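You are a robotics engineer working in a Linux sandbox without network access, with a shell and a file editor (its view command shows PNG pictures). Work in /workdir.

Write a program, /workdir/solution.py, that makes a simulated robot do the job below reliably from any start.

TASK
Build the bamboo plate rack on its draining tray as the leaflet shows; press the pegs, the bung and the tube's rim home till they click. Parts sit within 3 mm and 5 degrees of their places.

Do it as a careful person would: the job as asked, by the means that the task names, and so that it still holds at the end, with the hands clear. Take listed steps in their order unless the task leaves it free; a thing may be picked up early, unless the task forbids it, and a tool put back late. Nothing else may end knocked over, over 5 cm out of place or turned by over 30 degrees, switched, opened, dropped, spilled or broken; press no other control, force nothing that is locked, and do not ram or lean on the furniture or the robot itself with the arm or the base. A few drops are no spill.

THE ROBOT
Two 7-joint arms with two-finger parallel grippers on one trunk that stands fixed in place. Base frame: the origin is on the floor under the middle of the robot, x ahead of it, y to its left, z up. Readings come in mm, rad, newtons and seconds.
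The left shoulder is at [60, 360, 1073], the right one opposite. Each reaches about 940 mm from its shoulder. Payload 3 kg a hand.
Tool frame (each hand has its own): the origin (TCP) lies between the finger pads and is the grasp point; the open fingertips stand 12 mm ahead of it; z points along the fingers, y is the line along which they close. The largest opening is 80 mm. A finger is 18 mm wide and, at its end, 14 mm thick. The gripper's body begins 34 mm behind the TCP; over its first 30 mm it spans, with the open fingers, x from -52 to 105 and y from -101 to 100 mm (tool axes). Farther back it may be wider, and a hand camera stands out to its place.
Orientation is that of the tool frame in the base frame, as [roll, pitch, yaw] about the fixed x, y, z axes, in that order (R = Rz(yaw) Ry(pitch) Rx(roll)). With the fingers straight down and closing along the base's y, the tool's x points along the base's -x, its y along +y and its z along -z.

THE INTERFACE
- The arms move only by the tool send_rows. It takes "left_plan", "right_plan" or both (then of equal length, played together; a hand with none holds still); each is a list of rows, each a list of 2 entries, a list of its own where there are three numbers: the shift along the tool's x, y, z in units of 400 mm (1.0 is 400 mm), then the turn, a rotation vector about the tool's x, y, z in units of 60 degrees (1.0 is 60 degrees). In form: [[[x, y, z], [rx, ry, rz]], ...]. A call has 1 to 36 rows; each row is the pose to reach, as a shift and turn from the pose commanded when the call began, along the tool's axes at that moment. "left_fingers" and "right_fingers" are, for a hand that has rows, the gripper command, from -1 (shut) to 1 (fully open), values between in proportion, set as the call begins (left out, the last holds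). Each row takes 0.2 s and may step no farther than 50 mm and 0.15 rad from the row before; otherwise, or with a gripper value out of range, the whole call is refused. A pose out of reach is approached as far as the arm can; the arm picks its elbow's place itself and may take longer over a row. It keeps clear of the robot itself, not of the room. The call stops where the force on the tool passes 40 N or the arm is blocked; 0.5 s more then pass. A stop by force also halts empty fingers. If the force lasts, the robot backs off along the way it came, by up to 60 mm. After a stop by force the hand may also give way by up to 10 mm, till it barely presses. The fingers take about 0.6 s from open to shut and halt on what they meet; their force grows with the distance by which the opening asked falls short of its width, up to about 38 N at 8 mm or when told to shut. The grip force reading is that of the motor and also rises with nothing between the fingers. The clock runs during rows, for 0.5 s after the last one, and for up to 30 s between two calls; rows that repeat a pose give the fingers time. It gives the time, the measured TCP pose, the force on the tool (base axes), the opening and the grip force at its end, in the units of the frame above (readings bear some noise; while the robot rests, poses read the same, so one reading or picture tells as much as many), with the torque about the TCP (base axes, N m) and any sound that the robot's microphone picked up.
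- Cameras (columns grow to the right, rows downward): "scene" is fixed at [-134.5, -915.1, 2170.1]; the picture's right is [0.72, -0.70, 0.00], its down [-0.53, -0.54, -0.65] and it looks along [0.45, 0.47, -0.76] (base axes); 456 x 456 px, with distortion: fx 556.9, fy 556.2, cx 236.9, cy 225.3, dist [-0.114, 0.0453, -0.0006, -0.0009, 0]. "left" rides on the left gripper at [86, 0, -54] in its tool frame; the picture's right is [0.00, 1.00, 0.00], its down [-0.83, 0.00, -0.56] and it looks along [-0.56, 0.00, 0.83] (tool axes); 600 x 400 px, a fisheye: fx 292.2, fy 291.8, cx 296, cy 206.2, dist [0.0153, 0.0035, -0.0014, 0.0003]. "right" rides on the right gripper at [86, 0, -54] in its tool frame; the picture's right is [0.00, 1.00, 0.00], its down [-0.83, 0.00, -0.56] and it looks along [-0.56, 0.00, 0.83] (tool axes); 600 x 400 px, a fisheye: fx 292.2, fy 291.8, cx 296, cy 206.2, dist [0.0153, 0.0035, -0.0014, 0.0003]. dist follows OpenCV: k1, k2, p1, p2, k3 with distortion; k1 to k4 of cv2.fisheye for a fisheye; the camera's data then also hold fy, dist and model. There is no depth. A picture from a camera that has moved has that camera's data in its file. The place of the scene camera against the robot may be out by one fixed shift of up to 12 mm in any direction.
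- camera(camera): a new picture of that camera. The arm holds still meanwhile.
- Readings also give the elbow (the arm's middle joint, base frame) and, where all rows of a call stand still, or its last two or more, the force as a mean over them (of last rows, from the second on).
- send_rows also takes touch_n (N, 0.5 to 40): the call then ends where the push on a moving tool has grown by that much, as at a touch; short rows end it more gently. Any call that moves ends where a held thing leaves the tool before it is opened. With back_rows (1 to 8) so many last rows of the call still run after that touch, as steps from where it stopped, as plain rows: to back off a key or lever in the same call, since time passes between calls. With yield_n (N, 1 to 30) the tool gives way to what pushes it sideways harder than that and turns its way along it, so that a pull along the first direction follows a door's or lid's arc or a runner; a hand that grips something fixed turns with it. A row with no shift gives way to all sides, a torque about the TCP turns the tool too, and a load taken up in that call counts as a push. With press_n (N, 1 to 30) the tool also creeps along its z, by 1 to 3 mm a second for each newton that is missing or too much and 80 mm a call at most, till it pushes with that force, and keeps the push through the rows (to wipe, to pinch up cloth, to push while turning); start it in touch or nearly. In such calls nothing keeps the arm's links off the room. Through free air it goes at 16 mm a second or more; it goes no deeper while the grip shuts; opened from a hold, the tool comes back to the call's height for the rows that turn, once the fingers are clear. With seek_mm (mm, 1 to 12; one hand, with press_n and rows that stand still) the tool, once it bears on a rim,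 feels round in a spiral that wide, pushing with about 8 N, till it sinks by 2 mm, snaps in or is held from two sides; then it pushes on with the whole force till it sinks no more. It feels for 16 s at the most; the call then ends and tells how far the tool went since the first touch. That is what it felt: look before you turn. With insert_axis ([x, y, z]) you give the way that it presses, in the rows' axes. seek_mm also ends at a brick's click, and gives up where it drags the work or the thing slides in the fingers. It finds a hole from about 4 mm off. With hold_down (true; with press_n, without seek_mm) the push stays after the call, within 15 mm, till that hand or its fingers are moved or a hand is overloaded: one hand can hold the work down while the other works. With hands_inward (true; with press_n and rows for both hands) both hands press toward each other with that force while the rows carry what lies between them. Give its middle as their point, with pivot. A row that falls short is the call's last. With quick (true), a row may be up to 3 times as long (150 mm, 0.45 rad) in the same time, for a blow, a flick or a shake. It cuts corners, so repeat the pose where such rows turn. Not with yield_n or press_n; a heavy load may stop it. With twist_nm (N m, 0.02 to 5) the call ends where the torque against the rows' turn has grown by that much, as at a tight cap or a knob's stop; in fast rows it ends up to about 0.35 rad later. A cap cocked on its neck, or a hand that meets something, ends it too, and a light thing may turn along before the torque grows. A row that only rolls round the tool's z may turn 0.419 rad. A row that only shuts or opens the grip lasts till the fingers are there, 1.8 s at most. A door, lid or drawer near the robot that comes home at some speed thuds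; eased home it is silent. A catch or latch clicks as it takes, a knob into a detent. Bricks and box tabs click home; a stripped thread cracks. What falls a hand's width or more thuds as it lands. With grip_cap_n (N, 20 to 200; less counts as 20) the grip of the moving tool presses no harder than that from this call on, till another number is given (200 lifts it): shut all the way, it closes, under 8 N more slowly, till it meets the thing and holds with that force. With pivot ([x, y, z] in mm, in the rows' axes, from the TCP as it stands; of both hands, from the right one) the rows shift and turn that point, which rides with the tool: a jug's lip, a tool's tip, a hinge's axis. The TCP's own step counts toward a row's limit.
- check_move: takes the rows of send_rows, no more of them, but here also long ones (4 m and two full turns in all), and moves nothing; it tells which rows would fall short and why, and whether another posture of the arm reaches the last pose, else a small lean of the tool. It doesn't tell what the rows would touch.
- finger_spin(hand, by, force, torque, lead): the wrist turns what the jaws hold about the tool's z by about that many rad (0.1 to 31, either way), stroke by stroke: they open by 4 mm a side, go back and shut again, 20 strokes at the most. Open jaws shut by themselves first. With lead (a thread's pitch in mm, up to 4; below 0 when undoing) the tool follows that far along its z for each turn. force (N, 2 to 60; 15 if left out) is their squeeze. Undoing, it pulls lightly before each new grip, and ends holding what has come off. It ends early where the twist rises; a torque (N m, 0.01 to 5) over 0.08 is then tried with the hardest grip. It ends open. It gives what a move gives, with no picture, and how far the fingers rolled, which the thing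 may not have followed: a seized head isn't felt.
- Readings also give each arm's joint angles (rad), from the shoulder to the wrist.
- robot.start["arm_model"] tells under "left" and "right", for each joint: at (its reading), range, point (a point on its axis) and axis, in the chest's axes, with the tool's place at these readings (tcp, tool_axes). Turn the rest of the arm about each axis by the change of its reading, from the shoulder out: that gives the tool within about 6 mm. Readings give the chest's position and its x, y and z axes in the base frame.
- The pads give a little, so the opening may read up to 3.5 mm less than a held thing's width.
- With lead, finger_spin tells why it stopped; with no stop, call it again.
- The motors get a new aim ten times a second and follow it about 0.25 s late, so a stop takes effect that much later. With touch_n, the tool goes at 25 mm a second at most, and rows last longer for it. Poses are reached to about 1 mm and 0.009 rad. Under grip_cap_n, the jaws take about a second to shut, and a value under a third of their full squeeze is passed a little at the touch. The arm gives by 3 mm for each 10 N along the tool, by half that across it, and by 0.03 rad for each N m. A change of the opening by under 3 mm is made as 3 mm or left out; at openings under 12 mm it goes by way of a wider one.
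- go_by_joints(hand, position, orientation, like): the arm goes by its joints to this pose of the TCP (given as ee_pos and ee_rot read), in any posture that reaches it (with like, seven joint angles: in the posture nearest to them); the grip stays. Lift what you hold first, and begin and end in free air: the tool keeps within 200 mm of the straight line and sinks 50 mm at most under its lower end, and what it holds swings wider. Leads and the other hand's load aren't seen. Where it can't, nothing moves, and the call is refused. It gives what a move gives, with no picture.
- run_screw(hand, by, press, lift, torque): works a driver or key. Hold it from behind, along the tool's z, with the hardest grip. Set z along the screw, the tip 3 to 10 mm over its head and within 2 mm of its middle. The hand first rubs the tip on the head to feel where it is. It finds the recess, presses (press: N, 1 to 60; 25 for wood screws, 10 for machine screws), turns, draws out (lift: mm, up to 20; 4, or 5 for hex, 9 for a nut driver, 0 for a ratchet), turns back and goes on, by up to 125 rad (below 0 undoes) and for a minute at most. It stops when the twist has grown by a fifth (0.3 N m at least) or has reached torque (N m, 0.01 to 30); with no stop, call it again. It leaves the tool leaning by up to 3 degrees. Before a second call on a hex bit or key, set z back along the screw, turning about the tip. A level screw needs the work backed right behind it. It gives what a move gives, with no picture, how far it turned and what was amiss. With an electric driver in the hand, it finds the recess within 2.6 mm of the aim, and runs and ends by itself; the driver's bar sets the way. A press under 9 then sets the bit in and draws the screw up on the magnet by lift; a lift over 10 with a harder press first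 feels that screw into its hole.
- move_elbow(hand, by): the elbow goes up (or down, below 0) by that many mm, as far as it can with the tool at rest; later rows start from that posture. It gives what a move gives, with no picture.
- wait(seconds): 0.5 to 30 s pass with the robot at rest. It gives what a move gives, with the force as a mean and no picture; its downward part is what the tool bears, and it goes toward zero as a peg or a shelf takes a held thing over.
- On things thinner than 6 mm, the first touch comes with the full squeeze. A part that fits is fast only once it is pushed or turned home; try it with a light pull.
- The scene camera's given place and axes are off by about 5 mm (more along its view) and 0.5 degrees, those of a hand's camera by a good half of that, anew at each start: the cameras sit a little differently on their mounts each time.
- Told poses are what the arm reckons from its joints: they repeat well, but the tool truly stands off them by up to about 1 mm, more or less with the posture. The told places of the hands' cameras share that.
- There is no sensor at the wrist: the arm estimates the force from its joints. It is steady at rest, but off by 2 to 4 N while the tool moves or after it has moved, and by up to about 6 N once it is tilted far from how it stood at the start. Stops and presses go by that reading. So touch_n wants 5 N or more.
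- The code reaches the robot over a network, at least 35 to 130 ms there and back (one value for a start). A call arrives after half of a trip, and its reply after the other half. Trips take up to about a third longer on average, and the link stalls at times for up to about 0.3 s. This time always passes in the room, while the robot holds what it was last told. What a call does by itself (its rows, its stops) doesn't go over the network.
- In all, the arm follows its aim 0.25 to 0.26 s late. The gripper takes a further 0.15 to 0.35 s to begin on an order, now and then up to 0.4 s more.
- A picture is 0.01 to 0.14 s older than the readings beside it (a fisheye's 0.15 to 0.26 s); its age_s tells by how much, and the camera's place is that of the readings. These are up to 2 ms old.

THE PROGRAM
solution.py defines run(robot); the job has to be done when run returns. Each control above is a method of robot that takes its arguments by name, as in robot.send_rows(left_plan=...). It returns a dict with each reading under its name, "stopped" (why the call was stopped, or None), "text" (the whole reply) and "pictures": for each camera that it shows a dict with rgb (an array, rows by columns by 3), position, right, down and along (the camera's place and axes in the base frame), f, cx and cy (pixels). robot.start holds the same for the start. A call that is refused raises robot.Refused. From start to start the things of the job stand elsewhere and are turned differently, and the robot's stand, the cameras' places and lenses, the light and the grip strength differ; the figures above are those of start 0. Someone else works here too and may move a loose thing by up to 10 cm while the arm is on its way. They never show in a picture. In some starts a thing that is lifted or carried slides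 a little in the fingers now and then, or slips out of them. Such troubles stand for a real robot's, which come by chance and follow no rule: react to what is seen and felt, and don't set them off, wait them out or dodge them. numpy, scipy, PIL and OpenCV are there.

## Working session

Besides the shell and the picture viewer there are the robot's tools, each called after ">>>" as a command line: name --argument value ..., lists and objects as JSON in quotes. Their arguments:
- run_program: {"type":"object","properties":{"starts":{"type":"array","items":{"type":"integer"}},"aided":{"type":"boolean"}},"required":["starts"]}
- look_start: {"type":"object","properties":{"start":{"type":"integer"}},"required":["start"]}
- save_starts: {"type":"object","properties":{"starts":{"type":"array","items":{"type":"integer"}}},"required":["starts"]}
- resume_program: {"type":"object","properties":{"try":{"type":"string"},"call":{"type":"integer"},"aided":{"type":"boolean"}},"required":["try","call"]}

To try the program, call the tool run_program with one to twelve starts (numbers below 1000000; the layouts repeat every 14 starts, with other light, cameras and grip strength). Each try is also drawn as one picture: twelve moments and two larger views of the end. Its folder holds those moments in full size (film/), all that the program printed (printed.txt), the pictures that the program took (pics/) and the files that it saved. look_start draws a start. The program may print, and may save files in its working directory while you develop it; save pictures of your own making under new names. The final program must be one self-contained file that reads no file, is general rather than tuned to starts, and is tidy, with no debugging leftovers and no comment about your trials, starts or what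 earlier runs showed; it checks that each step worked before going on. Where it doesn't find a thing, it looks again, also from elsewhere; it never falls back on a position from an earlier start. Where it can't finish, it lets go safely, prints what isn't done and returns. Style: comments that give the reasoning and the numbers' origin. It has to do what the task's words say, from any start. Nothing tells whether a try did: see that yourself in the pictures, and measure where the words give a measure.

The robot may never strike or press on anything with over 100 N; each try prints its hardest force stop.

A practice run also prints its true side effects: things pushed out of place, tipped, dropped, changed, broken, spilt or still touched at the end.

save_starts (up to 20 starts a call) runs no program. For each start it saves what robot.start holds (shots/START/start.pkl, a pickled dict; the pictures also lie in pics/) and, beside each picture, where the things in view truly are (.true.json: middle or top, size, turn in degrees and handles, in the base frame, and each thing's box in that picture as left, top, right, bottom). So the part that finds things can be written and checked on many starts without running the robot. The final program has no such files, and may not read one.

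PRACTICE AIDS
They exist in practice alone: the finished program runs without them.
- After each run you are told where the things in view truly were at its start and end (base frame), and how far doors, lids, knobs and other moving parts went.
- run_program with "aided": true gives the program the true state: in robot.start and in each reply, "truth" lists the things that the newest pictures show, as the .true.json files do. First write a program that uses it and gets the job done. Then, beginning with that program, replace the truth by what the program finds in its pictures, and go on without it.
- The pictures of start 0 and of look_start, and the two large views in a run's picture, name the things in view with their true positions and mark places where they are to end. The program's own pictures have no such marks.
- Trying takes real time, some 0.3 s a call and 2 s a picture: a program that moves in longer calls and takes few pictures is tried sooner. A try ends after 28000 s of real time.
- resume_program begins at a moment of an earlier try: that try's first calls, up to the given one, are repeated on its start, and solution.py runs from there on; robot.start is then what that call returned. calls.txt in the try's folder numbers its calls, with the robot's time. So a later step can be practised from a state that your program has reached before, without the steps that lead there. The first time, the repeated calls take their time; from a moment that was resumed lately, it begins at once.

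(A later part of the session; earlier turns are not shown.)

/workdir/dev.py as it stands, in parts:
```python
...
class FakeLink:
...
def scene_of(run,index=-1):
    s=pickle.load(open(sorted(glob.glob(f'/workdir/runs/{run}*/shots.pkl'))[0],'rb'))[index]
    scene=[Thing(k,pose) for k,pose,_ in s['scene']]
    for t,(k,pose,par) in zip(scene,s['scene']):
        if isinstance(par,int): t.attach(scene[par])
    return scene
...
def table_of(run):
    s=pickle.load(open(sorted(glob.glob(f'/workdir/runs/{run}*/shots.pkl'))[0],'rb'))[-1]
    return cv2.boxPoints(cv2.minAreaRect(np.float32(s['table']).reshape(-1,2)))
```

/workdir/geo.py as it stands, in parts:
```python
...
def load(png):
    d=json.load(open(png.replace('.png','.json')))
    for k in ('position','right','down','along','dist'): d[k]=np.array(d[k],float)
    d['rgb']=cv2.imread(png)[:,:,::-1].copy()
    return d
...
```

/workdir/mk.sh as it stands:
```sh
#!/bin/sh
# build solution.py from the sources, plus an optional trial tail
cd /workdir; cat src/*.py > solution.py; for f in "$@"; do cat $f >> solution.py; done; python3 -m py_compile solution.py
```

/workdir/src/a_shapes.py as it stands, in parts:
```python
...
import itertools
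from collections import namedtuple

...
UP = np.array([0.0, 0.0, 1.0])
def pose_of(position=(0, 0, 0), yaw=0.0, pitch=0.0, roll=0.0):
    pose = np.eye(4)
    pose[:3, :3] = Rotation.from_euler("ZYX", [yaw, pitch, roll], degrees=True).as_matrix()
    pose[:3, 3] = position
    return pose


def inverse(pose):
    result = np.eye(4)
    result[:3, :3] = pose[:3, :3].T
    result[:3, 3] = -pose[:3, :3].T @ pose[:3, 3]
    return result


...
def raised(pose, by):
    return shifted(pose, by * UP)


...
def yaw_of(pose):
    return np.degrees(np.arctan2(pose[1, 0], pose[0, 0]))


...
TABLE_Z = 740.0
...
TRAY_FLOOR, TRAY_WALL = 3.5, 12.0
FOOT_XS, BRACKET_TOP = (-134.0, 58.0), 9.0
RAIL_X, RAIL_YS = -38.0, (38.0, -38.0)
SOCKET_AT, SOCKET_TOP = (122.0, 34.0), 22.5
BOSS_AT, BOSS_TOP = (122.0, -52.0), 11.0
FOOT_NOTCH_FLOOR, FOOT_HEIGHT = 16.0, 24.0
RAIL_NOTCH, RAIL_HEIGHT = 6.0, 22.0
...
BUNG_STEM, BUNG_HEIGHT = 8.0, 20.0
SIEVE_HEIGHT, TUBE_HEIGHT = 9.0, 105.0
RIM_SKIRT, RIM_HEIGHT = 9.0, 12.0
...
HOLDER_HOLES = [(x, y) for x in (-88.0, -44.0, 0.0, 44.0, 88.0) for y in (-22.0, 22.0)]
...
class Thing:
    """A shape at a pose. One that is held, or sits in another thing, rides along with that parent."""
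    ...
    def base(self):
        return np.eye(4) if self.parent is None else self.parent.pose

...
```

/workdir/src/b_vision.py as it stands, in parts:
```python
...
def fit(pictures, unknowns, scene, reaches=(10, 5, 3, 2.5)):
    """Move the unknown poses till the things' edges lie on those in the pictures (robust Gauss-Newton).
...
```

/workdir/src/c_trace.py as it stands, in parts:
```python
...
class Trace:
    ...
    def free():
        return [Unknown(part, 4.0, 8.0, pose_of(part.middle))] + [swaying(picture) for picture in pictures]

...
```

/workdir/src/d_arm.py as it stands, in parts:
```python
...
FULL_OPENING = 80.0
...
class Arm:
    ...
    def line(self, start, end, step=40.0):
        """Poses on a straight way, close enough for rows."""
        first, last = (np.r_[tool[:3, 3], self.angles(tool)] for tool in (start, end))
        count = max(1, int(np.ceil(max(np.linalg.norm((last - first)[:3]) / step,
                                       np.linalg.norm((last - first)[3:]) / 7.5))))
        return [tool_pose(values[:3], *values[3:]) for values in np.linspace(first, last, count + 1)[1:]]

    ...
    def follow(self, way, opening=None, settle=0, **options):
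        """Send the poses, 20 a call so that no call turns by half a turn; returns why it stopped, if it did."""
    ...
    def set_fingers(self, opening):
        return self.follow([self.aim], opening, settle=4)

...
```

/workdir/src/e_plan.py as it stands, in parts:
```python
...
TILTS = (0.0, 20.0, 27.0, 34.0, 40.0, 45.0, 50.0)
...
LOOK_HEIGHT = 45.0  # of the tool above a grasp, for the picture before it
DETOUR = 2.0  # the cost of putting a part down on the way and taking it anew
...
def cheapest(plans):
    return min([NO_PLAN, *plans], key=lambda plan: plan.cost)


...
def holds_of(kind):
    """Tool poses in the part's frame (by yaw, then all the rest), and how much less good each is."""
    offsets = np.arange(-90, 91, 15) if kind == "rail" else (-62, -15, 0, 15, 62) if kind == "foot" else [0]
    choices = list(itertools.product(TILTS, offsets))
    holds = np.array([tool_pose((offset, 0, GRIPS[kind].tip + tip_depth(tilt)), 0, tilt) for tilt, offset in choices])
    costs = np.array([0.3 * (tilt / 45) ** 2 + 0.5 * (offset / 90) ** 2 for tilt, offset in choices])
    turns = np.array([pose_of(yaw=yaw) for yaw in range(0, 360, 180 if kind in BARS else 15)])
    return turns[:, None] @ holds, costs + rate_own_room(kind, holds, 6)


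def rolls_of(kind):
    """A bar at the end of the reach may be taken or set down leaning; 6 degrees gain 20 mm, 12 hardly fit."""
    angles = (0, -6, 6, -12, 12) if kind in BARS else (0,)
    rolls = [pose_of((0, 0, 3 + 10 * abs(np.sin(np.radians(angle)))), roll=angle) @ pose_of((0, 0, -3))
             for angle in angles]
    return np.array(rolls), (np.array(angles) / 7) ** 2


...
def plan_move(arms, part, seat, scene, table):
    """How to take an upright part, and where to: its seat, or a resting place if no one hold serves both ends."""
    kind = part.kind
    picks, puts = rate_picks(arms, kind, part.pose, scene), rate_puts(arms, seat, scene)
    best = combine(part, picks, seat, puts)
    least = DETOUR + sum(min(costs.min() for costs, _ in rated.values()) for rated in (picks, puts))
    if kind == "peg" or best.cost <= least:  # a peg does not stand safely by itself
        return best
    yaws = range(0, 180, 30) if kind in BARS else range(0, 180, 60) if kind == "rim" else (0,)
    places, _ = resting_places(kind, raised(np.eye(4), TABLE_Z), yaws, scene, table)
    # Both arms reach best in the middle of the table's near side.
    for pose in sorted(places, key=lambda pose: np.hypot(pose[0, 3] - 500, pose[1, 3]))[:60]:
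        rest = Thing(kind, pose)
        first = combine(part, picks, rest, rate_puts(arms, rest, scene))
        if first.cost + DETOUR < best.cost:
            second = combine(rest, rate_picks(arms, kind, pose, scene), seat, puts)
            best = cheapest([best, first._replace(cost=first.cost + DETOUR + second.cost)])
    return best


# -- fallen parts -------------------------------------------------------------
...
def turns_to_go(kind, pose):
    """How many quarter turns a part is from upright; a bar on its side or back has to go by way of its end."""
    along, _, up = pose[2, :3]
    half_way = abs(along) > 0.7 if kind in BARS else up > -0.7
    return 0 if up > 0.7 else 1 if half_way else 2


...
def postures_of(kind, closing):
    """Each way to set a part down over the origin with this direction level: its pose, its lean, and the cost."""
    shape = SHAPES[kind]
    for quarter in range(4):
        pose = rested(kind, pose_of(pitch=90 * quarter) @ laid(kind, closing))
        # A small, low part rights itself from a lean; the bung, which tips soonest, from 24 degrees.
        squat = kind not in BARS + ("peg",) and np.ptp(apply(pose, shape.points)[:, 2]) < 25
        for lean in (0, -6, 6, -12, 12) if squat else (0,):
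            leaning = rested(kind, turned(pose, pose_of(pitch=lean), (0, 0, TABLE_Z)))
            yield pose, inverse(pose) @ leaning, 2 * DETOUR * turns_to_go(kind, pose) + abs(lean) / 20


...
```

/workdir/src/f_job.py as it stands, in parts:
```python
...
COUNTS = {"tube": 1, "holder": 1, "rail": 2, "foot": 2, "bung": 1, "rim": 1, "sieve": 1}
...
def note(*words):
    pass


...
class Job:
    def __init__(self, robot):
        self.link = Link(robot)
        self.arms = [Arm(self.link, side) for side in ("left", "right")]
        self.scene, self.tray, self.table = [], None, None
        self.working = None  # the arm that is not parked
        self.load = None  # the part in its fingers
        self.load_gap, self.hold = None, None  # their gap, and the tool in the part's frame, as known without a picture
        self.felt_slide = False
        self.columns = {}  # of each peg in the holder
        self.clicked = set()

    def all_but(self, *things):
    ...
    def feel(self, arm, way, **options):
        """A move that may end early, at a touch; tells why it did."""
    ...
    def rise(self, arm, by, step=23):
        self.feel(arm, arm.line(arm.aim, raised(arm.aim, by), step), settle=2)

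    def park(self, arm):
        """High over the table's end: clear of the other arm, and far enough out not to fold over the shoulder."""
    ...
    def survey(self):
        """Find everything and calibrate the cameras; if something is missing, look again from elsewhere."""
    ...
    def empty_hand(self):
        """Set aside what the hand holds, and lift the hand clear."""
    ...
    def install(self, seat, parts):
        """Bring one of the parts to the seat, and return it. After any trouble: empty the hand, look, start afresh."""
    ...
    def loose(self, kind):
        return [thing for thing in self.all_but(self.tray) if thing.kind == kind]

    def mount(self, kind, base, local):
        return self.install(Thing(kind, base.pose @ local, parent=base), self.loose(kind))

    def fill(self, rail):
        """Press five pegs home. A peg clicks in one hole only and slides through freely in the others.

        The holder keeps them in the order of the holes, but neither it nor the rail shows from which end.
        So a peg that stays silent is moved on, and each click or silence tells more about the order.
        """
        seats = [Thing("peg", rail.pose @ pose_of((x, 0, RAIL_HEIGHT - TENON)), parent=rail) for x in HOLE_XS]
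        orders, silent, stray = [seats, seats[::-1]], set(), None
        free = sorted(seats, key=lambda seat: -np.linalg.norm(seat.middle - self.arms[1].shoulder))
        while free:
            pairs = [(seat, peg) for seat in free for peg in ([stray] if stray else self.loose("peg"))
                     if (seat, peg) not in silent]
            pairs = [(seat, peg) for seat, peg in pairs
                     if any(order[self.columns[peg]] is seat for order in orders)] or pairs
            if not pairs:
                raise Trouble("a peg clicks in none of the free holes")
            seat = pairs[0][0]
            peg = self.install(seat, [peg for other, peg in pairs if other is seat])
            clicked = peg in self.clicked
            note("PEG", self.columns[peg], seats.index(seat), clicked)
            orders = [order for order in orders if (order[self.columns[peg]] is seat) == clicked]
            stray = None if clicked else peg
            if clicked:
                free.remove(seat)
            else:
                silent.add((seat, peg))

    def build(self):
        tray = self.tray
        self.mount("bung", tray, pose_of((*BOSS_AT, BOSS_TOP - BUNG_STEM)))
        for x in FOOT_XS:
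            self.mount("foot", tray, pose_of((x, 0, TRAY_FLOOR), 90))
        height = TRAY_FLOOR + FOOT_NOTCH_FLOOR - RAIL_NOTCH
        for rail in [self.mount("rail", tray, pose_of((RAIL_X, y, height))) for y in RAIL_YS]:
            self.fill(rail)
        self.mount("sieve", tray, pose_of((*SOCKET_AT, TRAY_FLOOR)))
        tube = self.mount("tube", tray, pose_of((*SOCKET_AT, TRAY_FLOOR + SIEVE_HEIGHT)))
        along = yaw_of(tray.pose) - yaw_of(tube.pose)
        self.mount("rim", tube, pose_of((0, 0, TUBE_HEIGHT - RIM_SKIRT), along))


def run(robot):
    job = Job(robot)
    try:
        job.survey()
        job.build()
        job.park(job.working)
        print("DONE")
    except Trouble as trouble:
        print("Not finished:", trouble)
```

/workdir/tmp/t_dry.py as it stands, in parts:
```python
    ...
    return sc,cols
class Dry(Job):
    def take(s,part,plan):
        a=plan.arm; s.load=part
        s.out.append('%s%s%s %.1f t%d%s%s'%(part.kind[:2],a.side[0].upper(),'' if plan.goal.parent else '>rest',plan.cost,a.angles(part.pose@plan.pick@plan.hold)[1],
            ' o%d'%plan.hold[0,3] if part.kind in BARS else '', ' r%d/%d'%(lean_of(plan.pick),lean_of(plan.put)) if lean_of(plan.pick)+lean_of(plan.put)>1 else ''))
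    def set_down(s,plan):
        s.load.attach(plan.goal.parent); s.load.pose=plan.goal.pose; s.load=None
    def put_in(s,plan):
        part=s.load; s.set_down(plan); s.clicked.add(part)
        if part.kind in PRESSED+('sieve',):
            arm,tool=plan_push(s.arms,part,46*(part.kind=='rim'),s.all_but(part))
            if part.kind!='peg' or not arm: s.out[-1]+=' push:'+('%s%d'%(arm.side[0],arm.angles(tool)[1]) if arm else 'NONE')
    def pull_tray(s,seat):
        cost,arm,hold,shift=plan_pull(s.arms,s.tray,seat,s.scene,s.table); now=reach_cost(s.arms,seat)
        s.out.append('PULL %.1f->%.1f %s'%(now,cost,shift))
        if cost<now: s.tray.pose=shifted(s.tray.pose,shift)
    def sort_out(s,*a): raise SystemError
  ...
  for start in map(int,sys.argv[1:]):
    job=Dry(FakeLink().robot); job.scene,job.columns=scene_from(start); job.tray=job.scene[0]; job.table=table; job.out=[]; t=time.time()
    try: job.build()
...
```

```bash
cd /workdir && python3 - <<'EOF'
s=open('tmp/t_dry.py').read()
i=s.index("NAMES="); j=s.index("class Dry")
s=s[:i]+'''RUNS={0:'027_start0',1:'014_start1',2:'026_start2',3:'022_start3',4:'023_start4',5:'027_start5',6:'027_start6',7:'027_start7',8:'008_start8',9:'026_start9',10:'027_start10',11:'027_start11',12:'008_start12'}
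table=table_of('027_start0')
def scene_from(start):
    sc=scene_of(RUNS[start],0); pegs=[t for t in sc if t.kind=='peg']
    return sc,{p:i//2 for i,p in enumerate(pegs)}
'''+s[j:]
s=s.replace("    job=Dry(FakeLink().robot); job.scene,job.columns=scene_from(start);","    try: made=scene_from(start)\n    except Exception as e: print(start,'no scene',repr(e)); continue\n    job=Dry(FakeLink().robot); job.scene,job.columns=made;")
open('tmp/t_dry.py','w').write(s)
EOF
(./py tmp/t_dry.py 0 1 2 3 4 5 6 > tmp/d1.txt 2>&1 & ./py tmp/t_dry.py 7 8 9 10 11 12 > tmp/d2.txt 2>&1; wait); cat tmp/d1.txt tmp/d2.txt | sed 's/| pe\([LR]\) \([0-9.]*\) t\([-0-9]*\) /\1\2,\3 /g'
```

```text
0 200s buR 0.0 t0 push:r0 | foL 0.9 t19 o-15 r0/6 | foL 0.8 t20 o-62 | raL>rest 2.5 t0 o0 | raR 0.4 t0 o-60 | raL 1.0 t0 o-45 r0/6 R0.2,33 R0.9,26 R0.9,19 R0.7,0 R0.0,0 R0.1,19 R0.2,0 R0.0,0 R0.0,0 R0.0,0 | siR 1.2 t44 push:r0 | tuR 0.1 t19 | riR 0.0 t0 push:r0
1 11s buR 0.1 t19 push:r0 | foL 0.7 t0 o0 r0/6 | foR 0.0 t0 o0 | raL 1.5 t0 o60 r0/6 | raL 0.3 t0 o-60 R0.1,19 R0.7,19 R0.1,0 R0.0,0 R0.2,20 R0.0,0 R0.0,0 R0.0,0 R0.0,0 R0.1,19 | siR 0.0 t0 push:r0 | tuR 0.0 t0 | riR 0.1 t19 push:r0
2 9s buR 0.1 t26 push:r0 | foL 0.8 t0 o0 r0/6 | foL 0.2 t34 o-15 | raL 1.6 t0 o-60 r0/6 | raL 0.0 t0 o0 R0.1,27 R0.8,20 R0.9,20 R0.6,20 R0.8,34 R0.0,0 R0.0,0 R0.0,0 R0.2,20 R0.6,27 | siR 0.0 t0 push:r0 | tuR 0.0 t0 | riR 0.0 t0 push:r0
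3 10s buR 0.0 t0 push:r0 | foL 0.7 t0 o0 r0/6 | foL 0.2 t34 o-15 | raL 1.2 t0 o60 r0/6 | raL 1.8 t45 o-60 R0.1,20 R0.9,20 R1.0,40 R0.6,20 R0.2,0 R0.0,0 R0.0,0 R0.0,0 R0.0,0 R0.0,0 | siR 0.0 t0 push:r0 | tuR 0.1 t20 | riR 0.0 t0 push:r0
4 30s buR 0.0 t0 push:l0 | PULL inf->2.1 [-57.96 -15.53   0.  ] | foR 1.8 t0 o62 r0/6 | foL 0.1 t20 o0 | raL 0.1 t20 o15 | raL 0.0 t0 o-15 R0.1,19 R0.0,0 R0.0,0 R0.1,0 | peR>rest 0.6 t-14 R0.1,20 R0.1,19 R0.1,19 R0.0,0 R0.1,19 R0.3,39 | siR 0.0 t0 push:l0 | tuR 0.1 t27 | riR 0.0 t0 push:l0
5 23s buL 0.0 t0 push:l0 | foL 0.7 t0 o0 r0/6 | foL 0.0 t0 o0 | raL 0.0 t0 o0 | raL 2.2 t39 o-75 r6/0 L0.1,27 L0.4,27 R0.9,20 R0.2,0 R0.1,0 R0.1,20 R0.0,0 R0.0,0 R0.0,0 R0.2,20 | siR 0.0 t0 push:r0 | tuR 0.0 t0 | riR>rest 3.0 t33 | riR 0.0 t0 push:r0
6 54s buR>rest 2.1 t0 | buL 0.1 t26 push:l27 | foL 0.7 t0 o0 r0/6 | foL 1.1 t0 o-62 r6/0 | raL 0.0 t0 o0 | raL 0.0 t0 o0 L0.0,0 R0.1,20 R0.0,0 R0.1,20 R0.3,20 L0.1,20 L0.1,20 R0.0,0 R0.1,20 R0.1,27 | siR>rest 2.1 t19 | siL 0.1 t19 push:l20 | tuL 0.1 t19 | riR>rest 3.1 t44 | riL 0.1 t19 push:l19
7 183s buR 0.0 t0 push:r0 | foL 0.9 t19 o15 r0/6 | foR 0.2 t0 o-62 | raL>rest 3.3 t0 o0 | raR 1.3 t0 o-60 r0/6 | raL 0.2 t0 o-60 R0.1,19 R1.0,39 R1.0,39 R0.6,19 R0.6,26 R0.0,0 R0.0,0 R0.0,0 R0.1,19 R0.3,26 | siR 0.1 t19 push:r20 | tuR 0.1 t19 | riR 0.1 t19 push:r19
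8 no scene IndexError('list index out of range')
9 12s buR 0.2 t27 push:l0 | foL 1.2 t34 o-62 r0/6 | foL 0.0 t0 o0 | raL 0.2 t0 o-60 | raL 1.7 t0 o-60 r0/6 R0.0,0 R0.0,0 R0.0,0 R0.0,0 R0.0,0 R0.1,20 R0.2,20 R0.0,0 R0.0,0 R0.0,0 | siR 0.0 t0 push:l0 | tuR 0.2 t34 | riR 0.0 t0 push:l0
10 9s buR 0.1 t19 push:r0 | foL 0.7 t0 o0 r0/6 | foL 0.3 t33 o15 | raL 0.6 t0 o-60 | raL 0.0 t0 o0 L0.1,20 L0.9,27 R1.0,40 R1.0,40 R1.0,40 R0.1,20 R0.5,20 R0.2,0 R0.0,0 R0.0,0 | siR 0.5 t19 push:r19 | tuR 0.1 t20 | riR 0.1 t20 push:r19
11 41s buR 0.0 t0 push:l0 | PULL inf->1.3 [-51.96 -30.     0.  ] | foR 1.1 t0 o-62 r0/6 | foL 0.0 t0 o0 | raL 0.3 t27 o45 | raL 0.2 t0 o-45 R0.1,19 R0.0,0 R0.0,0 R0.0,0 R0.0,0 R0.1,19 R0.1,19 R0.0,0 R0.0,0 R0.0,0 | siR 0.1 t20 push:r0 | tuR 0.0 t0 | riR 0.6 t33 push:r0
12 no scene IndexError('list index out of range')
```

```bash
cd /workdir && python3 - <<'EOF'
def sub(path, old, new):
    s = open(path).read(); assert s.count(old) == 1, (path, old, s.count(old))
    open(path, 'w').write(s.replace(old, new))
P='src/e_plan.py'
sub(P,'''    """A bar at the end of the reach may be taken or set down leaning; 6 degrees gain 20 mm, 12 hardly fit."""''',
'''    """A bar at the end of the reach may be taken or set down leaning: 12 degrees gain 40 mm.

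    So leaning, a foot has 0.9 mm to spare between its brackets, a rail only 0.4 in its notches.
    """''')
sub(P,"(np.array(angles) / 7) ** 2",'(np.array(angles) / (7 if kind == "rail" else 10)) ** 2')
sub(P,'''            best = cheapest([best, first._replace(cost=first.cost + DETOUR + second.cost)])
''','''            best = cheapest([best, first._replace(cost=first.cost + DETOUR + second.cost)])
        if best.cost < least + 0.5:
            break
''')
sub(P,'''            yield pose, inverse(pose) @ leaning, 2 * DETOUR * turns_to_go(kind, pose) + abs(lean) / 20''',
'''            yield pose, inverse(pose) @ leaning, 2 * DETOUR * (1 + turns_to_go(kind, pose)) + abs(lean) / 20''')
EOF
(./py tmp/t_dry.py 0 4 5 > tmp/d1.txt 2>&1 & ./py tmp/t_dry.py 7 11 6 > tmp/d2.txt 2>&1; wait); cat tmp/d1.txt tmp/d2.txt | sed 's/| pe\([LR]\) \([0-9.]*\) t\([-0-9]*\) /\1\2,\3 /g'; cat tmp/exp3.py | head -40
```

```text
0 14s buR 0.0 t0 push:r0 | foL 0.6 t19 o-15 r0/6 | foL 0.8 t20 o-62 | raL>rest 2.5 t0 o0 | raR 0.4 t0 o-60 | raL 1.0 t0 o-45 r0/6 R0.2,33 R0.9,26 R0.9,19 R0.7,0 R0.0,0 R0.1,19 R0.2,0 R0.0,0 R0.0,0 R0.0,0 | siR 1.2 t44 push:r0 | tuR 0.1 t19 | riR 0.0 t0 push:r0
4 37s buR 0.0 t0 push:l0 | PULL inf->1.7 [-57.96 -15.53   0.  ] | foR 1.5 t0 o62 r0/6 | foL 0.1 t20 o0 | raL 0.1 t20 o15 | raL 0.0 t0 o-15 R0.1,19 R0.0,0 R0.0,0 R0.1,0 R1.2,26 R0.1,19 R0.1,19 R0.0,0 R0.1,19 R1.2,49 | siR 0.0 t0 push:l0 | tuR 0.1 t27 | riR 0.0 t0 push:l0
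5 13s buL 0.0 t0 push:l0 | foL 0.4 t0 o0 r0/6 | foL 0.0 t0 o0 | raL 0.0 t0 o0 | raL 2.2 t39 o-75 r6/0 L0.1,27 L0.4,27 R0.9,20 R0.2,0 R0.1,0 R0.1,20 R0.0,0 R0.0,0 R0.0,0 R0.2,20 | siR 0.0 t0 push:r0 | tuR 0.0 t0 | riR>rest 3.5 t33 | riR 0.0 t0 push:r0
7 14s buR 0.0 t0 push:r0 | foL 0.5 t19 o15 r0/6 | foR 0.2 t0 o-62 | raL>rest 3.3 t0 o0 | raR 1.3 t0 o-60 r0/6 | raL 0.2 t0 o-60 R0.1,19 R1.0,39 R1.0,39 R0.6,19 R0.6,26 R0.0,0 R0.0,0 R0.0,0 R0.1,19 R0.3,26 | siR 0.1 t19 push:r20 | tuR 0.1 t19 | riR 0.1 t19 push:r19
11 14s buR 0.0 t0 push:l0 | PULL inf->1.1 [-42.5  -11.39   0.  ] | foR 1.4 t0 o-62 r0/6 | foL 0.0 t0 o0 | raL 0.2 t20 o30 | raL 0.2 t0 o-45 R0.1,19 R0.0,0 R0.0,0 R0.0,0 R0.0,0 R0.1,19 R0.1,19 R0.0,0 R0.0,0 R0.0,0 | siR 0.1 t20 push:l0 | tuR 0.0 t0 | riR 0.3 t39 push:l0
6 16s buR>rest 2.3 t20 | buL 0.3 t27 push:l27 | foL 0.4 t0 o0 r0/6 | foL 0.7 t0 o-62 r6/0 | raL 0.0 t0 o0 | raL 0.0 t0 o0 L0.0,0 R0.1,20 R0.0,0 R0.1,20 R0.3,20 L0.1,20 L0.1,20 R0.0,0 R0.1,20 R0.1,27 | siR>rest 2.1 t19 | siL 0.1 t19 push:l20 | tuL 0.1 t19 | riR>rest 3.2 t39 | riL 0.1 t19 push:l19


def _run(robot):
    job = restore(robot, "014_start0", 98)
    arm = job.arms[1]
    def J(): note(np.array(arm.reading("joint angles")), np.array(arm.reading("elbow")), arm.tool[:3, 3], arm.angles(arm.tool))
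    J()
    way = arm.line(arm.tool, tool_pose((566, 8, 950), 87))
    for i in range(0, len(way), 4):
        arm.follow(way[i:i + 4]); J()
    q = np.array(arm.reading("joint angles"))
    like = [q[0] - np.pi * np.sign(q[0]), -q[1], q[2] - np.pi * np.sign(q[2]), *q[3:]]
    note("like", np.array(like))
    r = job.link.call("go_by_joints", hand="right", position=list(arm.reading("ee_pos")), orientation=list(arm.reading("ee_rot")), like=[float(v) for v in like]); J()
    arm.aim = arm.tool
    way = arm.line(arm.tool, tool_pose((808, -146, 850), 75))
    for i in range(0, len(way), 3):
        arm.follow(way[i:i + 3]); J()
```

```bash
cd /workdir && ./mk.sh tmp/log.py
```

```text
(no output)
```

>>> run_program --starts '[11,10,7,4]'

```text
start 11: the program ran to its end; ended at 834 s after 374 calls; force stops 0; side effects: none; picture: runs/028_start11/film.png
truly, at the start (base frame, mm): draining tray middle [766.0, -76.0, 751.0], turned 174.0 degrees; rack foot middle [650.0, 157.0, 752.0], turned 53.0 degrees; rack rail middle [841.0, 336.0, 751.0], turned -177.0 degrees; rack foot middle [809.0, 220.0, 752.0], turned -33.0 degrees; rack rail middle [674.0, 420.0, 751.0], turned 15.0 degrees; drain sieve middle [684.0, -437.0, 744.0], turned 36.0 degrees; chopstick tube middle [771.0, -439.0, 792.0], turned -71.0 degrees; rack peg middle [610.0, -285.0, 784.0], turned -74.0 degrees; rack peg middle [652.0, -273.0, 784.0], turned -74.0 degrees; rack peg middle [694.0, -261.0, 784.0], turned -74.0 degrees; rack peg middle [737.0, -249.0, 784.0], turned -74.0 degrees; rack peg middle [779.0, -237.0, 784.0], turned -74.0 degrees; rack peg middle [622.0, -328.0, 784.0], turned -74.0 degrees; rack peg middle [664.0, -316.0, 784.0], turned -74.0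 degrees; rack peg middle [706.0, -303.0, 784.0], turned -74.0 degrees; rack peg middle [749.0, -291.0, 784.0], turned -74.0 degrees
truly, at the end (base frame, mm): draining tray middle [724.0, -88.0, 751.0], turned 174.0 degrees; rack foot middle [856.0, -101.0, 756.0], turned 84.0 degrees; rack rail middle [764.0, -53.0, 765.0], turned 174.0 degrees; rack foot middle [665.0, -81.0, 756.0], turned -96.0 degrees; rack rail middle [757.0, -129.0, 765.0], turned 174.0 degrees; drain sieve middle [599.0, -109.0, 748.0], turned 45.0 degrees; chopstick tube middle [598.0, -110.0, 805.0], turned -69.0 degrees; rack peg middle [829.0, -136.0, 804.0], turned -82.0 degrees; rack peg middle [800.0, -57.0, 804.0], turned -81.0 degrees; rack peg middle [765.0, -53.0, 804.0], turned -80.0 degrees; rack peg middle [729.0, -49.0, 804.0], turned -80.0 degrees; rack peg middle [693.0, -46.0, 804.0], turned -97.0 degrees; rack peg middle [836.0, -60.0, 804.0], turned -36.0 degrees; rack peg middle [793.0, -132.0, 804.0], turned -81.0 degrees; rack peg middle [758.0, -129.0, 804.0], turned -81.0 degrees; rack peg middle [722.0, -125.0, 804.0], turned -81.0 degrees
DONE

start 10: the program ran to its end; ended at 857 s after 398 calls; force stops 0; side effects: none; picture: runs/028_start10/film.png
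truly, at the start (base frame, mm): draining tray middle [788.0, 2.0, 751.0], turned -78.0 degrees; rack foot middle [774.0, 240.0, 752.0], turned 3.0 degrees; rack rail middle [690.0, 491.0, 751.0], turned -17.0 degrees; rack foot middle [615.0, 227.0, 752.0], turned -80.0 degrees; rack rail middle [820.0, 343.0, 751.0], turned 170.0 degrees; drain sieve middle [603.0, -461.0, 744.0], turned 57.0 degrees; chopstick tube middle [844.0, -416.0, 792.0], turned -60.0 degrees; rack peg middle [636.0, -227.0, 784.0], turned -92.0 degrees; rack peg middle [680.0, -228.0, 784.0], turned -92.0 degrees; rack peg middle [724.0, -230.0, 784.0], turned -92.0 degrees; rack peg middle [768.0, -231.0, 784.0], turned -92.0 degrees; rack peg middle [812.0, -232.0, 784.0], turned -92.0 degrees; rack peg middle [635.0, -271.0, 784.0], turned -92.0 degrees; rack peg middle [679.0, -272.0, 784.0], turned -92.0 degrees; rack peg middle [723.0, -274.0, 784.0], turned -92.0 degrees; rack peg middle [767.0, -275.0, 784.0], turned -92.0 degrees
truly, at the end (base frame, mm): draining tray middle [788.0, 1.0, 751.0], turned -78.0 degrees; rack foot middle [760.0, 132.0, 756.0], turned 12.0 degrees; rack rail middle [817.0, 46.0, 765.0], turned -78.0 degrees; rack foot middle [800.0, -55.0, 756.0], turned -168.0 degrees; rack rail middle [742.0, 31.0, 765.0], turned 102.0 degrees; drain sieve middle [848.0, -111.0, 748.0], turned 102.0 degrees; chopstick tube middle [847.0, -112.0, 805.0], turned -61.0 degrees; rack peg middle [802.0, 117.0, 804.0], turned -63.0 degrees; rack peg middle [810.0, 82.0, 805.0], turned -3.0 degrees; rack peg middle [817.0, 47.0, 804.0], turned -3.0 degrees; rack peg middle [825.0, 11.0, 804.0], turned -3.0 degrees; rack peg middle [832.0, -24.0, 804.0], turned -18.0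 degrees; rack peg middle [757.0, -40.0, 804.0], turned -93.0 degrees; rack peg middle [750.0, -4.0, 804.0], turned -93.0 degrees; rack peg middle [742.0, 31.0, 804.0], turned -93.0 degrees; rack peg middle [735.0, 66.0, 804.0], turned -123.0 degrees
DONE

start 7: the program ran to its end; ended at 829 s after 381 calls; force stops 0; side effects: none; picture: runs/028_start7/film.png
truly, at the start (base frame, mm): draining tray middle [788.0, -101.0, 751.0], turned -80.0 degrees; rack foot middle [735.0, 116.0, 752.0], turned 1.0 degrees; rack rail middle [760.0, 245.0, 751.0], turned 0.0 degrees; rack foot middle [669.0, 165.0, 752.0], turned -177.0 degrees; rack rail middle [781.0, 371.0, 751.0], turned 30.0 degrees; drain sieve middle [631.0, -367.0, 744.0], turned 140.0 degrees; chopstick tube middle [576.0, -459.0, 792.0], turned -38.0 degrees; rack peg middle [735.0, -370.0, 784.0], turned -81.0 degrees; rack peg middle [778.0, -363.0, 784.0], turned -81.0 degrees; rack peg middle [822.0, -356.0, 784.0], turned -81.0 degrees; rack peg middle [865.0, -349.0, 784.0], turned -81.0 degrees; rack peg middle [908.0, -342.0, 784.0], turned -81.0 degrees; rack peg middle [742.0, -413.0, 784.0], turned -81.0 degrees; rack peg middle [785.0, -406.0, 784.0], turned -81.0 degrees; rack peg middle [829.0, -399.0, 784.0], turned -81.0 degrees; rack peg middle [872.0, -392.0, 784.0], turned -81.0 degrees
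truly, at the end (base frame, mm): draining tray middle [790.0, -100.0, 751.0], turned -79.0 degrees; rack foot middle [765.0, 31.0, 756.0], turned 11.0 degrees; rack rail middle [745.0, -70.0, 765.0], turned -79.0 degrees; rack foot middle [800.0, -157.0, 756.0], turned -169.0 degrees; rack rail middle [819.0, -56.0, 765.0], turned 101.0 degrees; drain sieve middle [846.0, -213.0, 748.0], turned 151.0 degrees; chopstick tube middle [846.0, -214.0, 805.0], turned -43.0 degrees; rack peg middle [833.0, -126.0, 804.0], turned -50.0 degrees; rack peg middle [826.0, -91.0, 804.0], turned -79.0 degrees; rack peg middle [819.0, -55.0, 804.0], turned 11.0 degrees; rack peg middle [813.0, -20.0, 804.0], turned -34.0 degrees; rack peg middle [806.0, 15.0, 804.0], turned -65.0 degrees; rack peg middle [732.0, 1.0, 804.0], turned -79.0 degrees; rack peg middle [738.0, -34.0, 804.0], turned -93.0 degrees; rack peg middle [745.0, -70.0, 804.0], turned -94.0 degrees; rack peg middle [752.0, -105.0, 804.0], turned 56.0 degrees
DONE

start 4: the program ran to its end; ended at 933 s after 418 calls; force stops 0; side effects: none; picture: runs/028_start4/film.png
truly, at the start (base frame, mm): draining tray middle [763.0, -51.0, 751.0], turned -179.0 degrees; rack foot middle [832.0, 93.0, 752.0], turned -3.0 degrees; rack rail middle [760.0, 245.0, 751.0], turned 0.0 degrees; rack foot middle [609.0, 151.0, 752.0], turned 151.0 degrees; rack rail middle [711.0, 373.0, 751.0], turned 135.0 degrees; drain sieve middle [583.0, -537.0, 744.0], turned -25.0 degrees; chopstick tube middle [892.0, -231.0, 792.0], turned -20.0 degrees; rack peg middle [717.0, -385.0, 784.0], turned -68.0 degrees; rack peg middle [758.0, -368.0, 784.0], turned -68.0 degrees; rack peg middle [799.0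, -352.0, 784.0], turned -68.0 degrees; rack peg middle [839.0, -335.0, 784.0], turned -68.0 degrees; rack peg middle [880.0, -318.0, 784.0], turned -68.0 degrees; rack peg middle [734.0, -426.0, 784.0], turned -68.0 degrees; rack peg middle [775.0, -409.0, 784.0], turned -68.0 degrees; rack peg middle [816.0, -392.0, 784.0], turned -68.0 degrees; rack peg middle [856.0, -376.0, 784.0], turned -68.0 degrees
truly, at the end (base frame, mm): draining tray middle [711.0, -67.0, 751.0], turned -179.0 degrees; rack foot middle [652.0, -69.0, 756.0], turned 91.0 degrees; rack rail middle [747.0, -29.0, 765.0], turned 1.0 degrees; rack foot middle [844.0, -64.0, 756.0], turned 91.0 degrees; rack rail middle [749.0, -104.0, 765.0], turned 1.0 degrees; chopstick tube middle [589.0, -103.0, 805.0], turned -18.0 degrees; rack peg middle [677.0, -106.0, 804.0], turned -73.0 degrees; rack peg middle [711.0, -29.0, 804.0], turned -74.0 degrees; rack peg middle [747.0, -29.0, 804.0], turned -74.0 degrees; rack peg middle [785.0, -103.0, 804.0], turned -104.0 degrees; rack peg middle [819.0, -27.0, 804.0], turned -89.0 degrees; rack peg middle [674.0, -30.0, 804.0], turned -58.0 degrees; rack peg middle [713.0, -105.0, 804.0], turned -74.0 degrees; rack peg middle [748.0, -104.0, 804.0], turned -74.0 degrees; rack peg middle [782.0, -28.0, 804.0], turned -29.0 degrees; rack peg middle [821.0, -103.0, 804.0], turned -59.0 degrees
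DONE
```

```bash
cd /workdir && ./st 028 | sed 's/{[^}]*pic/{pic/g'; grep -h -B1 "^sought" runs/028*/log.txt | grep -v "^--" | cut -c1-330 | head -20; grep -h "^pressed sieve\|^pressed bung\|^pressed rim" runs/028*/log.txt | tr '\n' ';'
```

```text
028_start10 buR 7.6 7.8 2.5 !24 | foL 3.7 3.7 3.7 3.9 6.0 3.3 0.1 (1.5 0.98) | foL 0.5 (0.7 0.96) | raL -0.0 (1.4 0.97) | raL 0.6 (0.4 0.91) | peL 12.1 5.2 !15 | peL 12.3 5.2 !15 | peR 11.9 5.1 !15 | peR 12.0 5.2 !15 | peR 11.5 10.6 !15 | peR 12.1 -0.2 | peL 11.9 6.2 !15 | peR 11.8 5.3 !15 | peR 12.1 5.3 !15 | peR 11.8 5.4 !15 | peR 12.2 5.2 !15 | siR 2.0 2.9 1.5 | tuR <the tube is not where it was> {pic362} | tuR 0.7 (1.2 0.71) | riR 1.7 !24
028_start11 buR 8.7 2.5 !24 PULL | foR 3.8 1.5 (1.1 0.83) | foL 0.5 (0.7 0.92) | raL 2.6 (1.8 0.90) | raL 0.1 (1.0 0.99) | peR 11.9 7.7 !15 | peR 12.2 5.0 !15 | peR 11.8 11.1 !15 | peR 12.1 6.6 !15 | peR 12.1 7.7 !15 | peR 11.8 5.7 !15 | peR 11.8 5.3 !15 | peR 11.6 4.9 !15 | peR 16.4 11.8 5.6 !15 | peR 11.9 5.4 !15 | siR -0.4 | tuR 8.8 0.6 (1.3 0.74) | riR 1.6 !24
028_start4 buR 2.2 !24 PULL | foR 4.8 1.1 (0.8 0.94) | foL 3.2 3.6 0.2 (1.1 0.79) | raL 5.0 1.2 (2.3 0.84) | raL 0.4 (1.2 0.88) | peR 11.9 0.0 | peR 12.3 5.2 !15 | peR 12.2 5.5 !15 | peR 11.9 5.3 !15 | peR 12.0 6.0 !15 | peR 11.8 6.4 !15 | peR 11.7 -0.2 | peR 12.3 6.5 !15 | peR>rest down0.07 | peR 11.9 10.4 !15 | peR 11.9 6.7 !15 | peR 11.8 5.1 !15 | peR 12.2 6.5 !15 | siR 0.7 | tuR 0.4 (0.5 0.64) | riR 1.5 !24
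028_start7 buR 2.6 !24 | foL 0.3 (1.0 0.92) | foR 1.1 (0.7 0.85) | raL>rest down-0.36 | raR 0.5 (1.2 0.98) | raL 0.4 (0.8 0.96) | peR 12.3 -0.2 | peR 11.8 6.3 !15 | peR 12.0 5.3 !15 | peR 11.7 5.2 !15 | peR 11.6 5.2 !15 | peR 12.0 6.5 !15 | peR 12.1 6.6 !15 | peR 12.1 5.2 !15 | peR 11.7 8.1 !15 | peR 12.1 5.6 !15 | peR 11.8 5.2 !15 | siR 0.0 | tuR 0.7 (1.4 0.60) | riR 1.7 !24
   #212 t460.5 send r n4 {'seek_mm': 2, 'press_n': 8} p[834.  -23.7 833.3] F[-2.2 -0.9  3.3] q3=0.24 gap12.2 the right went: [-0.1, 0.2, -5.6] | stopped in row 4 (right hand): SANK
sought peg 5.12
   #178 t421.3 send r n4 {'seek_mm': 2, 'press_n': 8} p[ 758.5 -128.8  830.4] F[ 0.3 -2.6  3.6] q3=0.31 gap12.2 the right went: [-0.2, -1.1, -6.2] | stopped in row 4 (right hand): SANK
sought peg 4.60
   #303 t688.4 send r n4 {'seek_mm': 2, 'press_n': 8} p[820.1 -27.7 829.1] F[-0.8  0.3  1.6] q3=0.17 gap12.2 the right went: [0.1, 0.0, -6.1] | stopped in row 4 (right hand): SANK
sought peg 0.89
pressed bung 15 2.58 0;pressed bung 24 1.28 1;pressed sieve 10 0.84 0;pressed rim 15 1.64 0;pressed rim 24 -0.86 1;pressed bung 15 2.56 0;pressed bung 24 0.96 1;pressed sieve 10 0.59 0;pressed rim 15 1.58 0;pressed rim 24 -1.42 1;pressed bung 15 2.39 0;pressed bung 24 1.29 1;pressed sieve 10 0.79 0;pressed rim 15 1.44 0;pressed rim 24 -0.06 1;pressed bung 15 2.49 0;pressed bung 24 0.99 1;pressed sieve 10 1.24 0;pressed rim 15 1.63 0;pressed rim 24 -3.87 1;
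```

View /workdir/runs/028_start4/film.png

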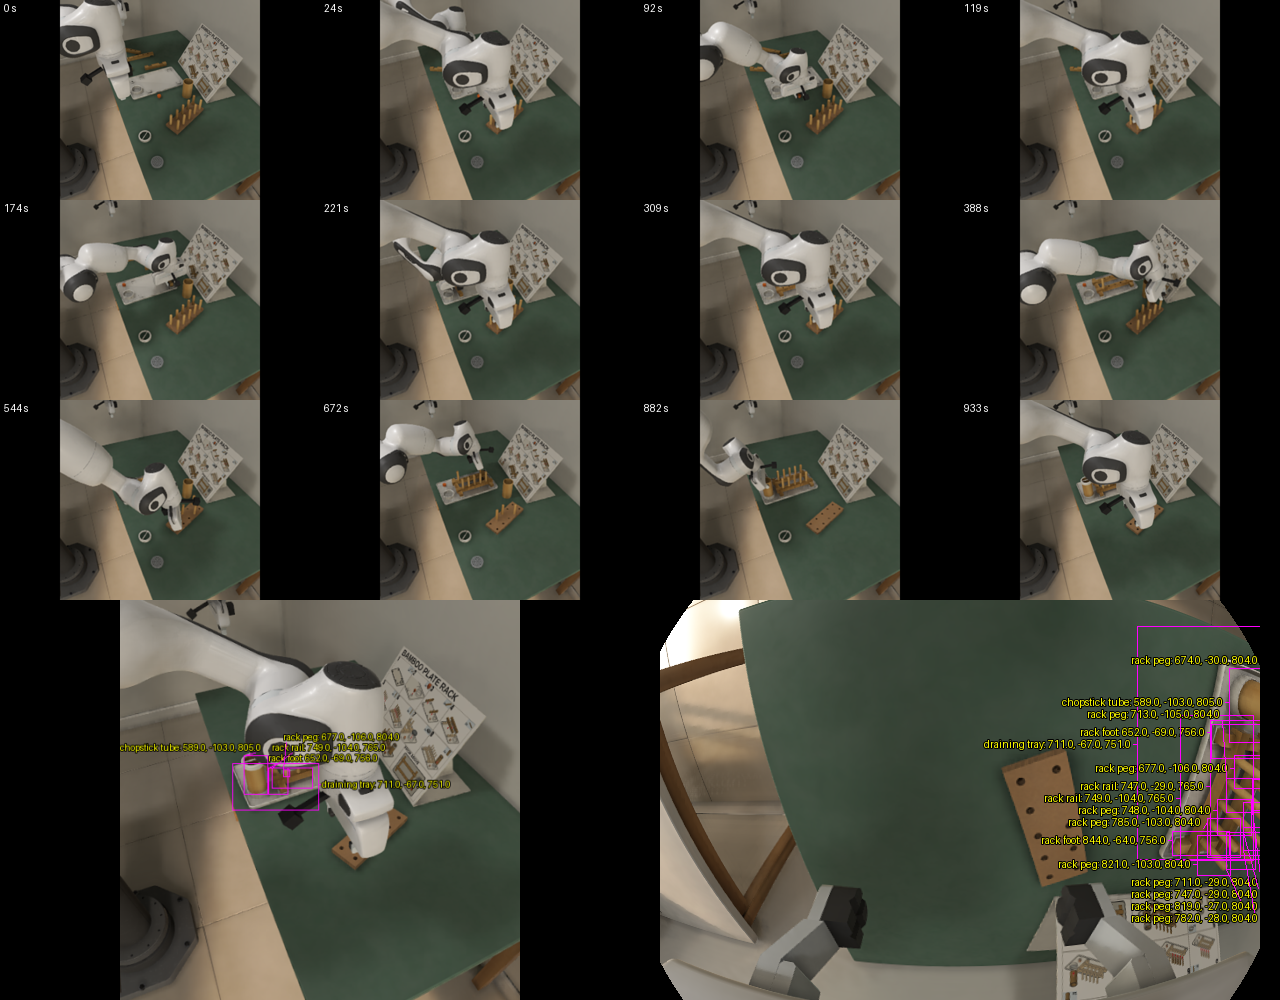

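```bash
cd /workdir && grep -n "^plan peg\|^PEG" runs/028_start4/log.txt | sed -n 13,22p | cut -c1-200; n=$(grep -n "^plan peg.*False" runs/028_start4/log.txt | cut -d: -f1); sed -n "$n,$((n+5))p" runs/028_start4/log.txt | cut -c1-150
```

```text
427:plan peg right 0.07 [157.62  20.    -0.  ] [166.61  20.    -0.  ] [ 0.    0.   64.35] [819.19 -27.98 803.25] [-0.  0.  1.] True
463:PEG 0 4 False
464:plan peg right 0.07 [166.56  20.    -0.  ] [166.56  20.    -0.  ] [ 0.    0.   64.35] [675.9  -32.26 803.26] [-0.  0.  1.] True
499:PEG 0 0 True
500:plan peg right 4.41 [ 42.51 -20.     0.  ] [  0. -20.  -0.] [ 0.   -0.   65.42] [ 860.   -520.    779.25] [0. 0. 1.] False
516:plan peg right 0.08 [145.04  20.    -0.  ] [166.41  20.    -0.  ] [ 0.    0.   64.35] [820.02 -27.88 803.25] [-0.  0.  1.] True
556:PEG 4 4 True
557:plan peg right 0.07 [127.66  20.     0.  ] [166.29  20.    -0.  ] [ 0.    0.   64.35] [783.3  -29.42 803.26] [-0.  0.  1.] True
593:PEG 3 3 True
594:plan peg right 0.00 [22.66  0.    0.  ] [16.  0.  0.] [ 0.  0. 62.] [747.75 -29.02 803.26] [-0.  0.  1.] True
plan peg right 4.41 [ 42.51 -20.     0.  ] [  0. -20.  -0.] [ 0.   -0.   65.42] [ 860.   -520.    779.25] [0. 0. 1.] False
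   #275 t620.8 send r n20 {'fingers': -0.47} p[ 881.1 -319.3  871.4] F[-0.9  0.2 -1.2] q3=0.12 gap21.1 
   #276 t621.9 send r n3 {'fingers': -0.47} p[ 881.2 -319.5  853.3] F[ 0.3  0.9 -1.4] q3=0.12 gap21.1 
   fits holder ((1.00 84.00))
refit holder True ([-0.16 -0.09 -0.  ] [-0.    0.    0.12]) pic277
   #278 t623.0 send r n2  p[ 880.8 -318.6  840.3] F[ 0.1  1.1 -0.8] q3=0.12 gap21.1 
```

```bash
cd /workdir && for f in runs/02*/log.txt; do grep -B12 "left the tool" $f | grep "^gripped\|left the tool\|^plan\|^   #" | tail -100 | awk -v f=$f '/fingers.: -1.0/{g=$2" "$0; n=0} /^   #/{n++} /left the tool/{match(g,/p\[[^]]*\]/); a=substr(g,RSTART,RLENGTH); match($0,/p\[[^]]*\]/); b=substr($0,RSTART,RLENGTH); match($0,/row [0-9]*/); split(g,G," "); print f, G[1], $2, "call+"(n-1), substr($0,RSTART,RLENGTH), a, b}'; done
```

```text
runs/023_start0/log.txt t688.7 t692.1 call+2 row 8 p[ 852.5 -528.8  833.7] p[ 793.3 -299.3  876.3]
runs/024_start5/log.txt t168.3 t171.1 call+2 row 4 p[827.7 369.7 762.8] p[803.4 304.6 813.8]
runs/024_start6/log.txt t159.0 t162.7 call+2 row 10 p[690.9 315.5 762.3] p[568.3  71.2 801.8]
runs/024_start9/log.txt t133.4 t134.8 call+1 row 3 p[768.1 170.5 764.6] p[768.2 170.4 782.8]
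runs/024_start9/log.txt t174.8 t177.6 call+2 row 6 p[699.3 418.8 761.9] p[706.8 328.6 812.7]
runs/024_start9/log.txt t254.7 t257.9 call+2 row 8 p[685.9 283.7 757.9] p[712.1 147.1 816.3]
runs/026_start2/log.txt t163.1 t166.6 call+1 row 14 p[823.  194.5 763.5] p[783.3  42.2 813.7]
runs/026_start9/log.txt t233.9 t237.1 call+1 row 10 p[686.2 284.3 757.5] p[706.5 185.1 794.7]
runs/027_start0/log.txt t315.9 t320.3 call+1 row 16 p[699.  407.7 757.7] p[720.2 199.3 801.6]
runs/027_start0/log.txt t762.9 t767.1 call+1 row 5 p[ 923.5 -425.4  758.1] p[ 921.7 -425.8  814.6]
runs/027_start0/log.txt t801.4 t807.0 call+1 row 13 p[ 922.9 -427.1  758.6] p[ 866.9 -396.6  796.4]
runs/027_start5/log.txt t219.2 t222.8 call+1 row 10 p[875.4 214.6 762.7] p[826.1 190.4 812.9]
```

```bash
cd /workdir && python3 - <<'EOF'
def sub(path, old, new):
    s = open(path).read(); assert s.count(old) == 1, (path, old, s.count(old))
    open(path, 'w').write(s.replace(old, new))
def between(path, first, last, new):
    s = open(path).read()
    i = s.index(first); j = s.index(last, i) if last else len(s)
    open(path, 'w').write(s[:i] + new + s[j:])
P='src/e_plan.py'
sub(P,'''    choices = list(itertools.product(TILTS, offsets))
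''','''    # With the camera lowered the seat is seen poorly; but a peg wedged in among others may leave no choice.
    choices = list(itertools.product(TILTS + (-20.0,) * (kind == "peg"), offsets))
''')
sub(P,"0.3 * (tilt / 45) ** 2 + 0.5 * (offset / 90) ** 2 for","0.3 * (tilt / 45) ** 2 + 0.5 * (offset / 90) ** 2 + 1.5 * (tilt < 0) for")
F='src/f_job.py'
between(F,"    def build(self):",None,'''    def build(self):
        tray = self.tray
        self.mount("bung", tray, pose_of((*BOSS_AT, BOSS_TOP - BUNG_STEM)))
        for x in FOOT_XS:
            self.mount("foot", tray, pose_of((x, 0, TRAY_FLOOR), 90))
        height = TRAY_FLOOR + FOOT_NOTCH_FLOOR - RAIL_NOTCH
        for rail in [self.mount("rail", tray, pose_of((RAIL_X, y, height))) for y in RAIL_YS]:
            self.fill(rail)
        self.mount("sieve", tray, pose_of((*SOCKET_AT, TRAY_FLOOR)))
        tube = self.mount("tube", tray, pose_of((*SOCKET_AT, TRAY_FLOOR + SIEVE_HEIGHT)))
        along = yaw_of(tray.pose) - yaw_of(tube.pose)
        self.mount("rim", tube, pose_of((0, 0, TUBE_HEIGHT - RIM_SKIRT), along))

    def withdraw(self):
        """Leave both hands empty and clear of the work."""
        for _ in range(3):
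            with contextlib.suppress(Trouble):
                self.empty_hand()
                break
        if self.load:  # with no place to put it, it is lowered on to whatever lies under it
            arm, self.load = self.load.parent, None
            arm.follow(arm.line(arm.aim, raised(arm.aim, TABLE_Z - arm.aim[2, 3]), step=2), touch_n=6)
            arm.set_fingers(min(arm.gap + 10, FULL_OPENING))
            self.rise(arm, LOOK_HEIGHT)
        if self.working:
            self.park(self.working)


def run(robot):
    job = Job(robot)
    try:
        job.survey()
        job.build()
    except Trouble as trouble:
        missing = Counter(COUNTS, peg=len(HOLDER_HOLES)) - Counter(job.fitted + ["holder"])
        print(f"Not finished: {trouble}. Still to be fitted:", ", ".join(f"{kind} x {missing[kind]}" for kind in missing))
    else:
        print("The rack is built.")
    try:
        job.withdraw()
    except Trouble as trouble:
        print("The hands could not be moved clear:", trouble)
''')
sub(F,'''        return self.install(Thing(kind, base.pose @ local, parent=base), self.loose(kind))
''','''        part = self.install(Thing(kind, base.pose @ local, parent=base), self.loose(kind))
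        self.fitted.append(kind)
        return part
''')
sub(F,'''                free.remove(seat)
''','''                free.remove(seat)
                self.fitted.append("peg")
''')
sub(F,'''        self.clicked = set()
''','''        self.clicked, self.fitted = set(), []
''')
sub('src/a_shapes.py',"from collections import namedtuple","from collections import Counter, namedtuple")
EOF
cat > tmp/soft.py <<'EOF'

# development: the held press is too soft, so that the push on top is needed
_press = Job.press
def _soft(self, arm, part, home, forces):
    return _press(self, arm, part, home, (6,) if self.load else forces)
Job.press = _soft
EOF
cat > tmp/drop.py <<'EOF'

# development: let parts fall on their way, to try the recovery
import time as _time
_seed = int(_time.time() * 1000) % 100000; _rng = np.random.default_rng(_seed); note("seed", _seed)
CHANCE = dict(bung=0.7, foot=0.5, rail=0.5, peg=0.2, sieve=0.9, tube=0.8, rim=0.9)
_take, _go, _install, _armed, _dropped = Job.take, Job.go, Job.install, [False], set()
def _take2(self, part, plan):
    _take(self, part, plan); _armed[0] = part not in _dropped and _rng.random() < CHANCE[part.kind]; _dropped.add(part)
def _go2(self, arm, way, **options):
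    if self.load and _armed[0]:
        _armed[0] = False; k = int(min(_rng.integers(2, 15), len(way) - 1))
        self.feel(arm, way[:k]); note("DROP", self.load.kind, k, len(way), self.load.middle)
        arm.follow(way[k:k + 2], min(arm.gap + 10, 80), settle=1); arm.follow([arm.aim], 0, settle=4)
        self.feel(arm, [arm.aim])
    return _go(self, arm, way, **options)
_fill = Job.fill
def _fill2(self, rail):
    try: _fill(self, rail)
    except Trouble as e: note("TROUBLE", "GAVE UP", e); print("gave up:", e); self.empty_hand()
Job.take, Job.go, Job.fill = _take2, _go2, _fill2
EOF
python3 - <<'EOF'
s=open('/workdir/st').read()
s=s.replace("        elif w[0]=='poked'","        elif w[0]=='pressed' and w[1]=='sieve': cur.append('poke'+w[3])\n        elif w[0]=='sought': cur.append('~'+w[2])\n        elif w[0]=='DROP': cur.append('DROP')\n        elif w[0]=='poked'")
s=s.replace("cur.append('{'+re.sub(r'\\s+',' ',' '.join(w[1:]))+'}')","cur.append('{'+re.sub(r'\\s+',' ',('' if 'False' not in l else 'LOST ')+l[l.index('['):].strip())+'}')")
open('/workdir/st','w').write(s)
EOF
./mk.sh tmp/log.py tmp/soft.py
```

```text
(no output)
```

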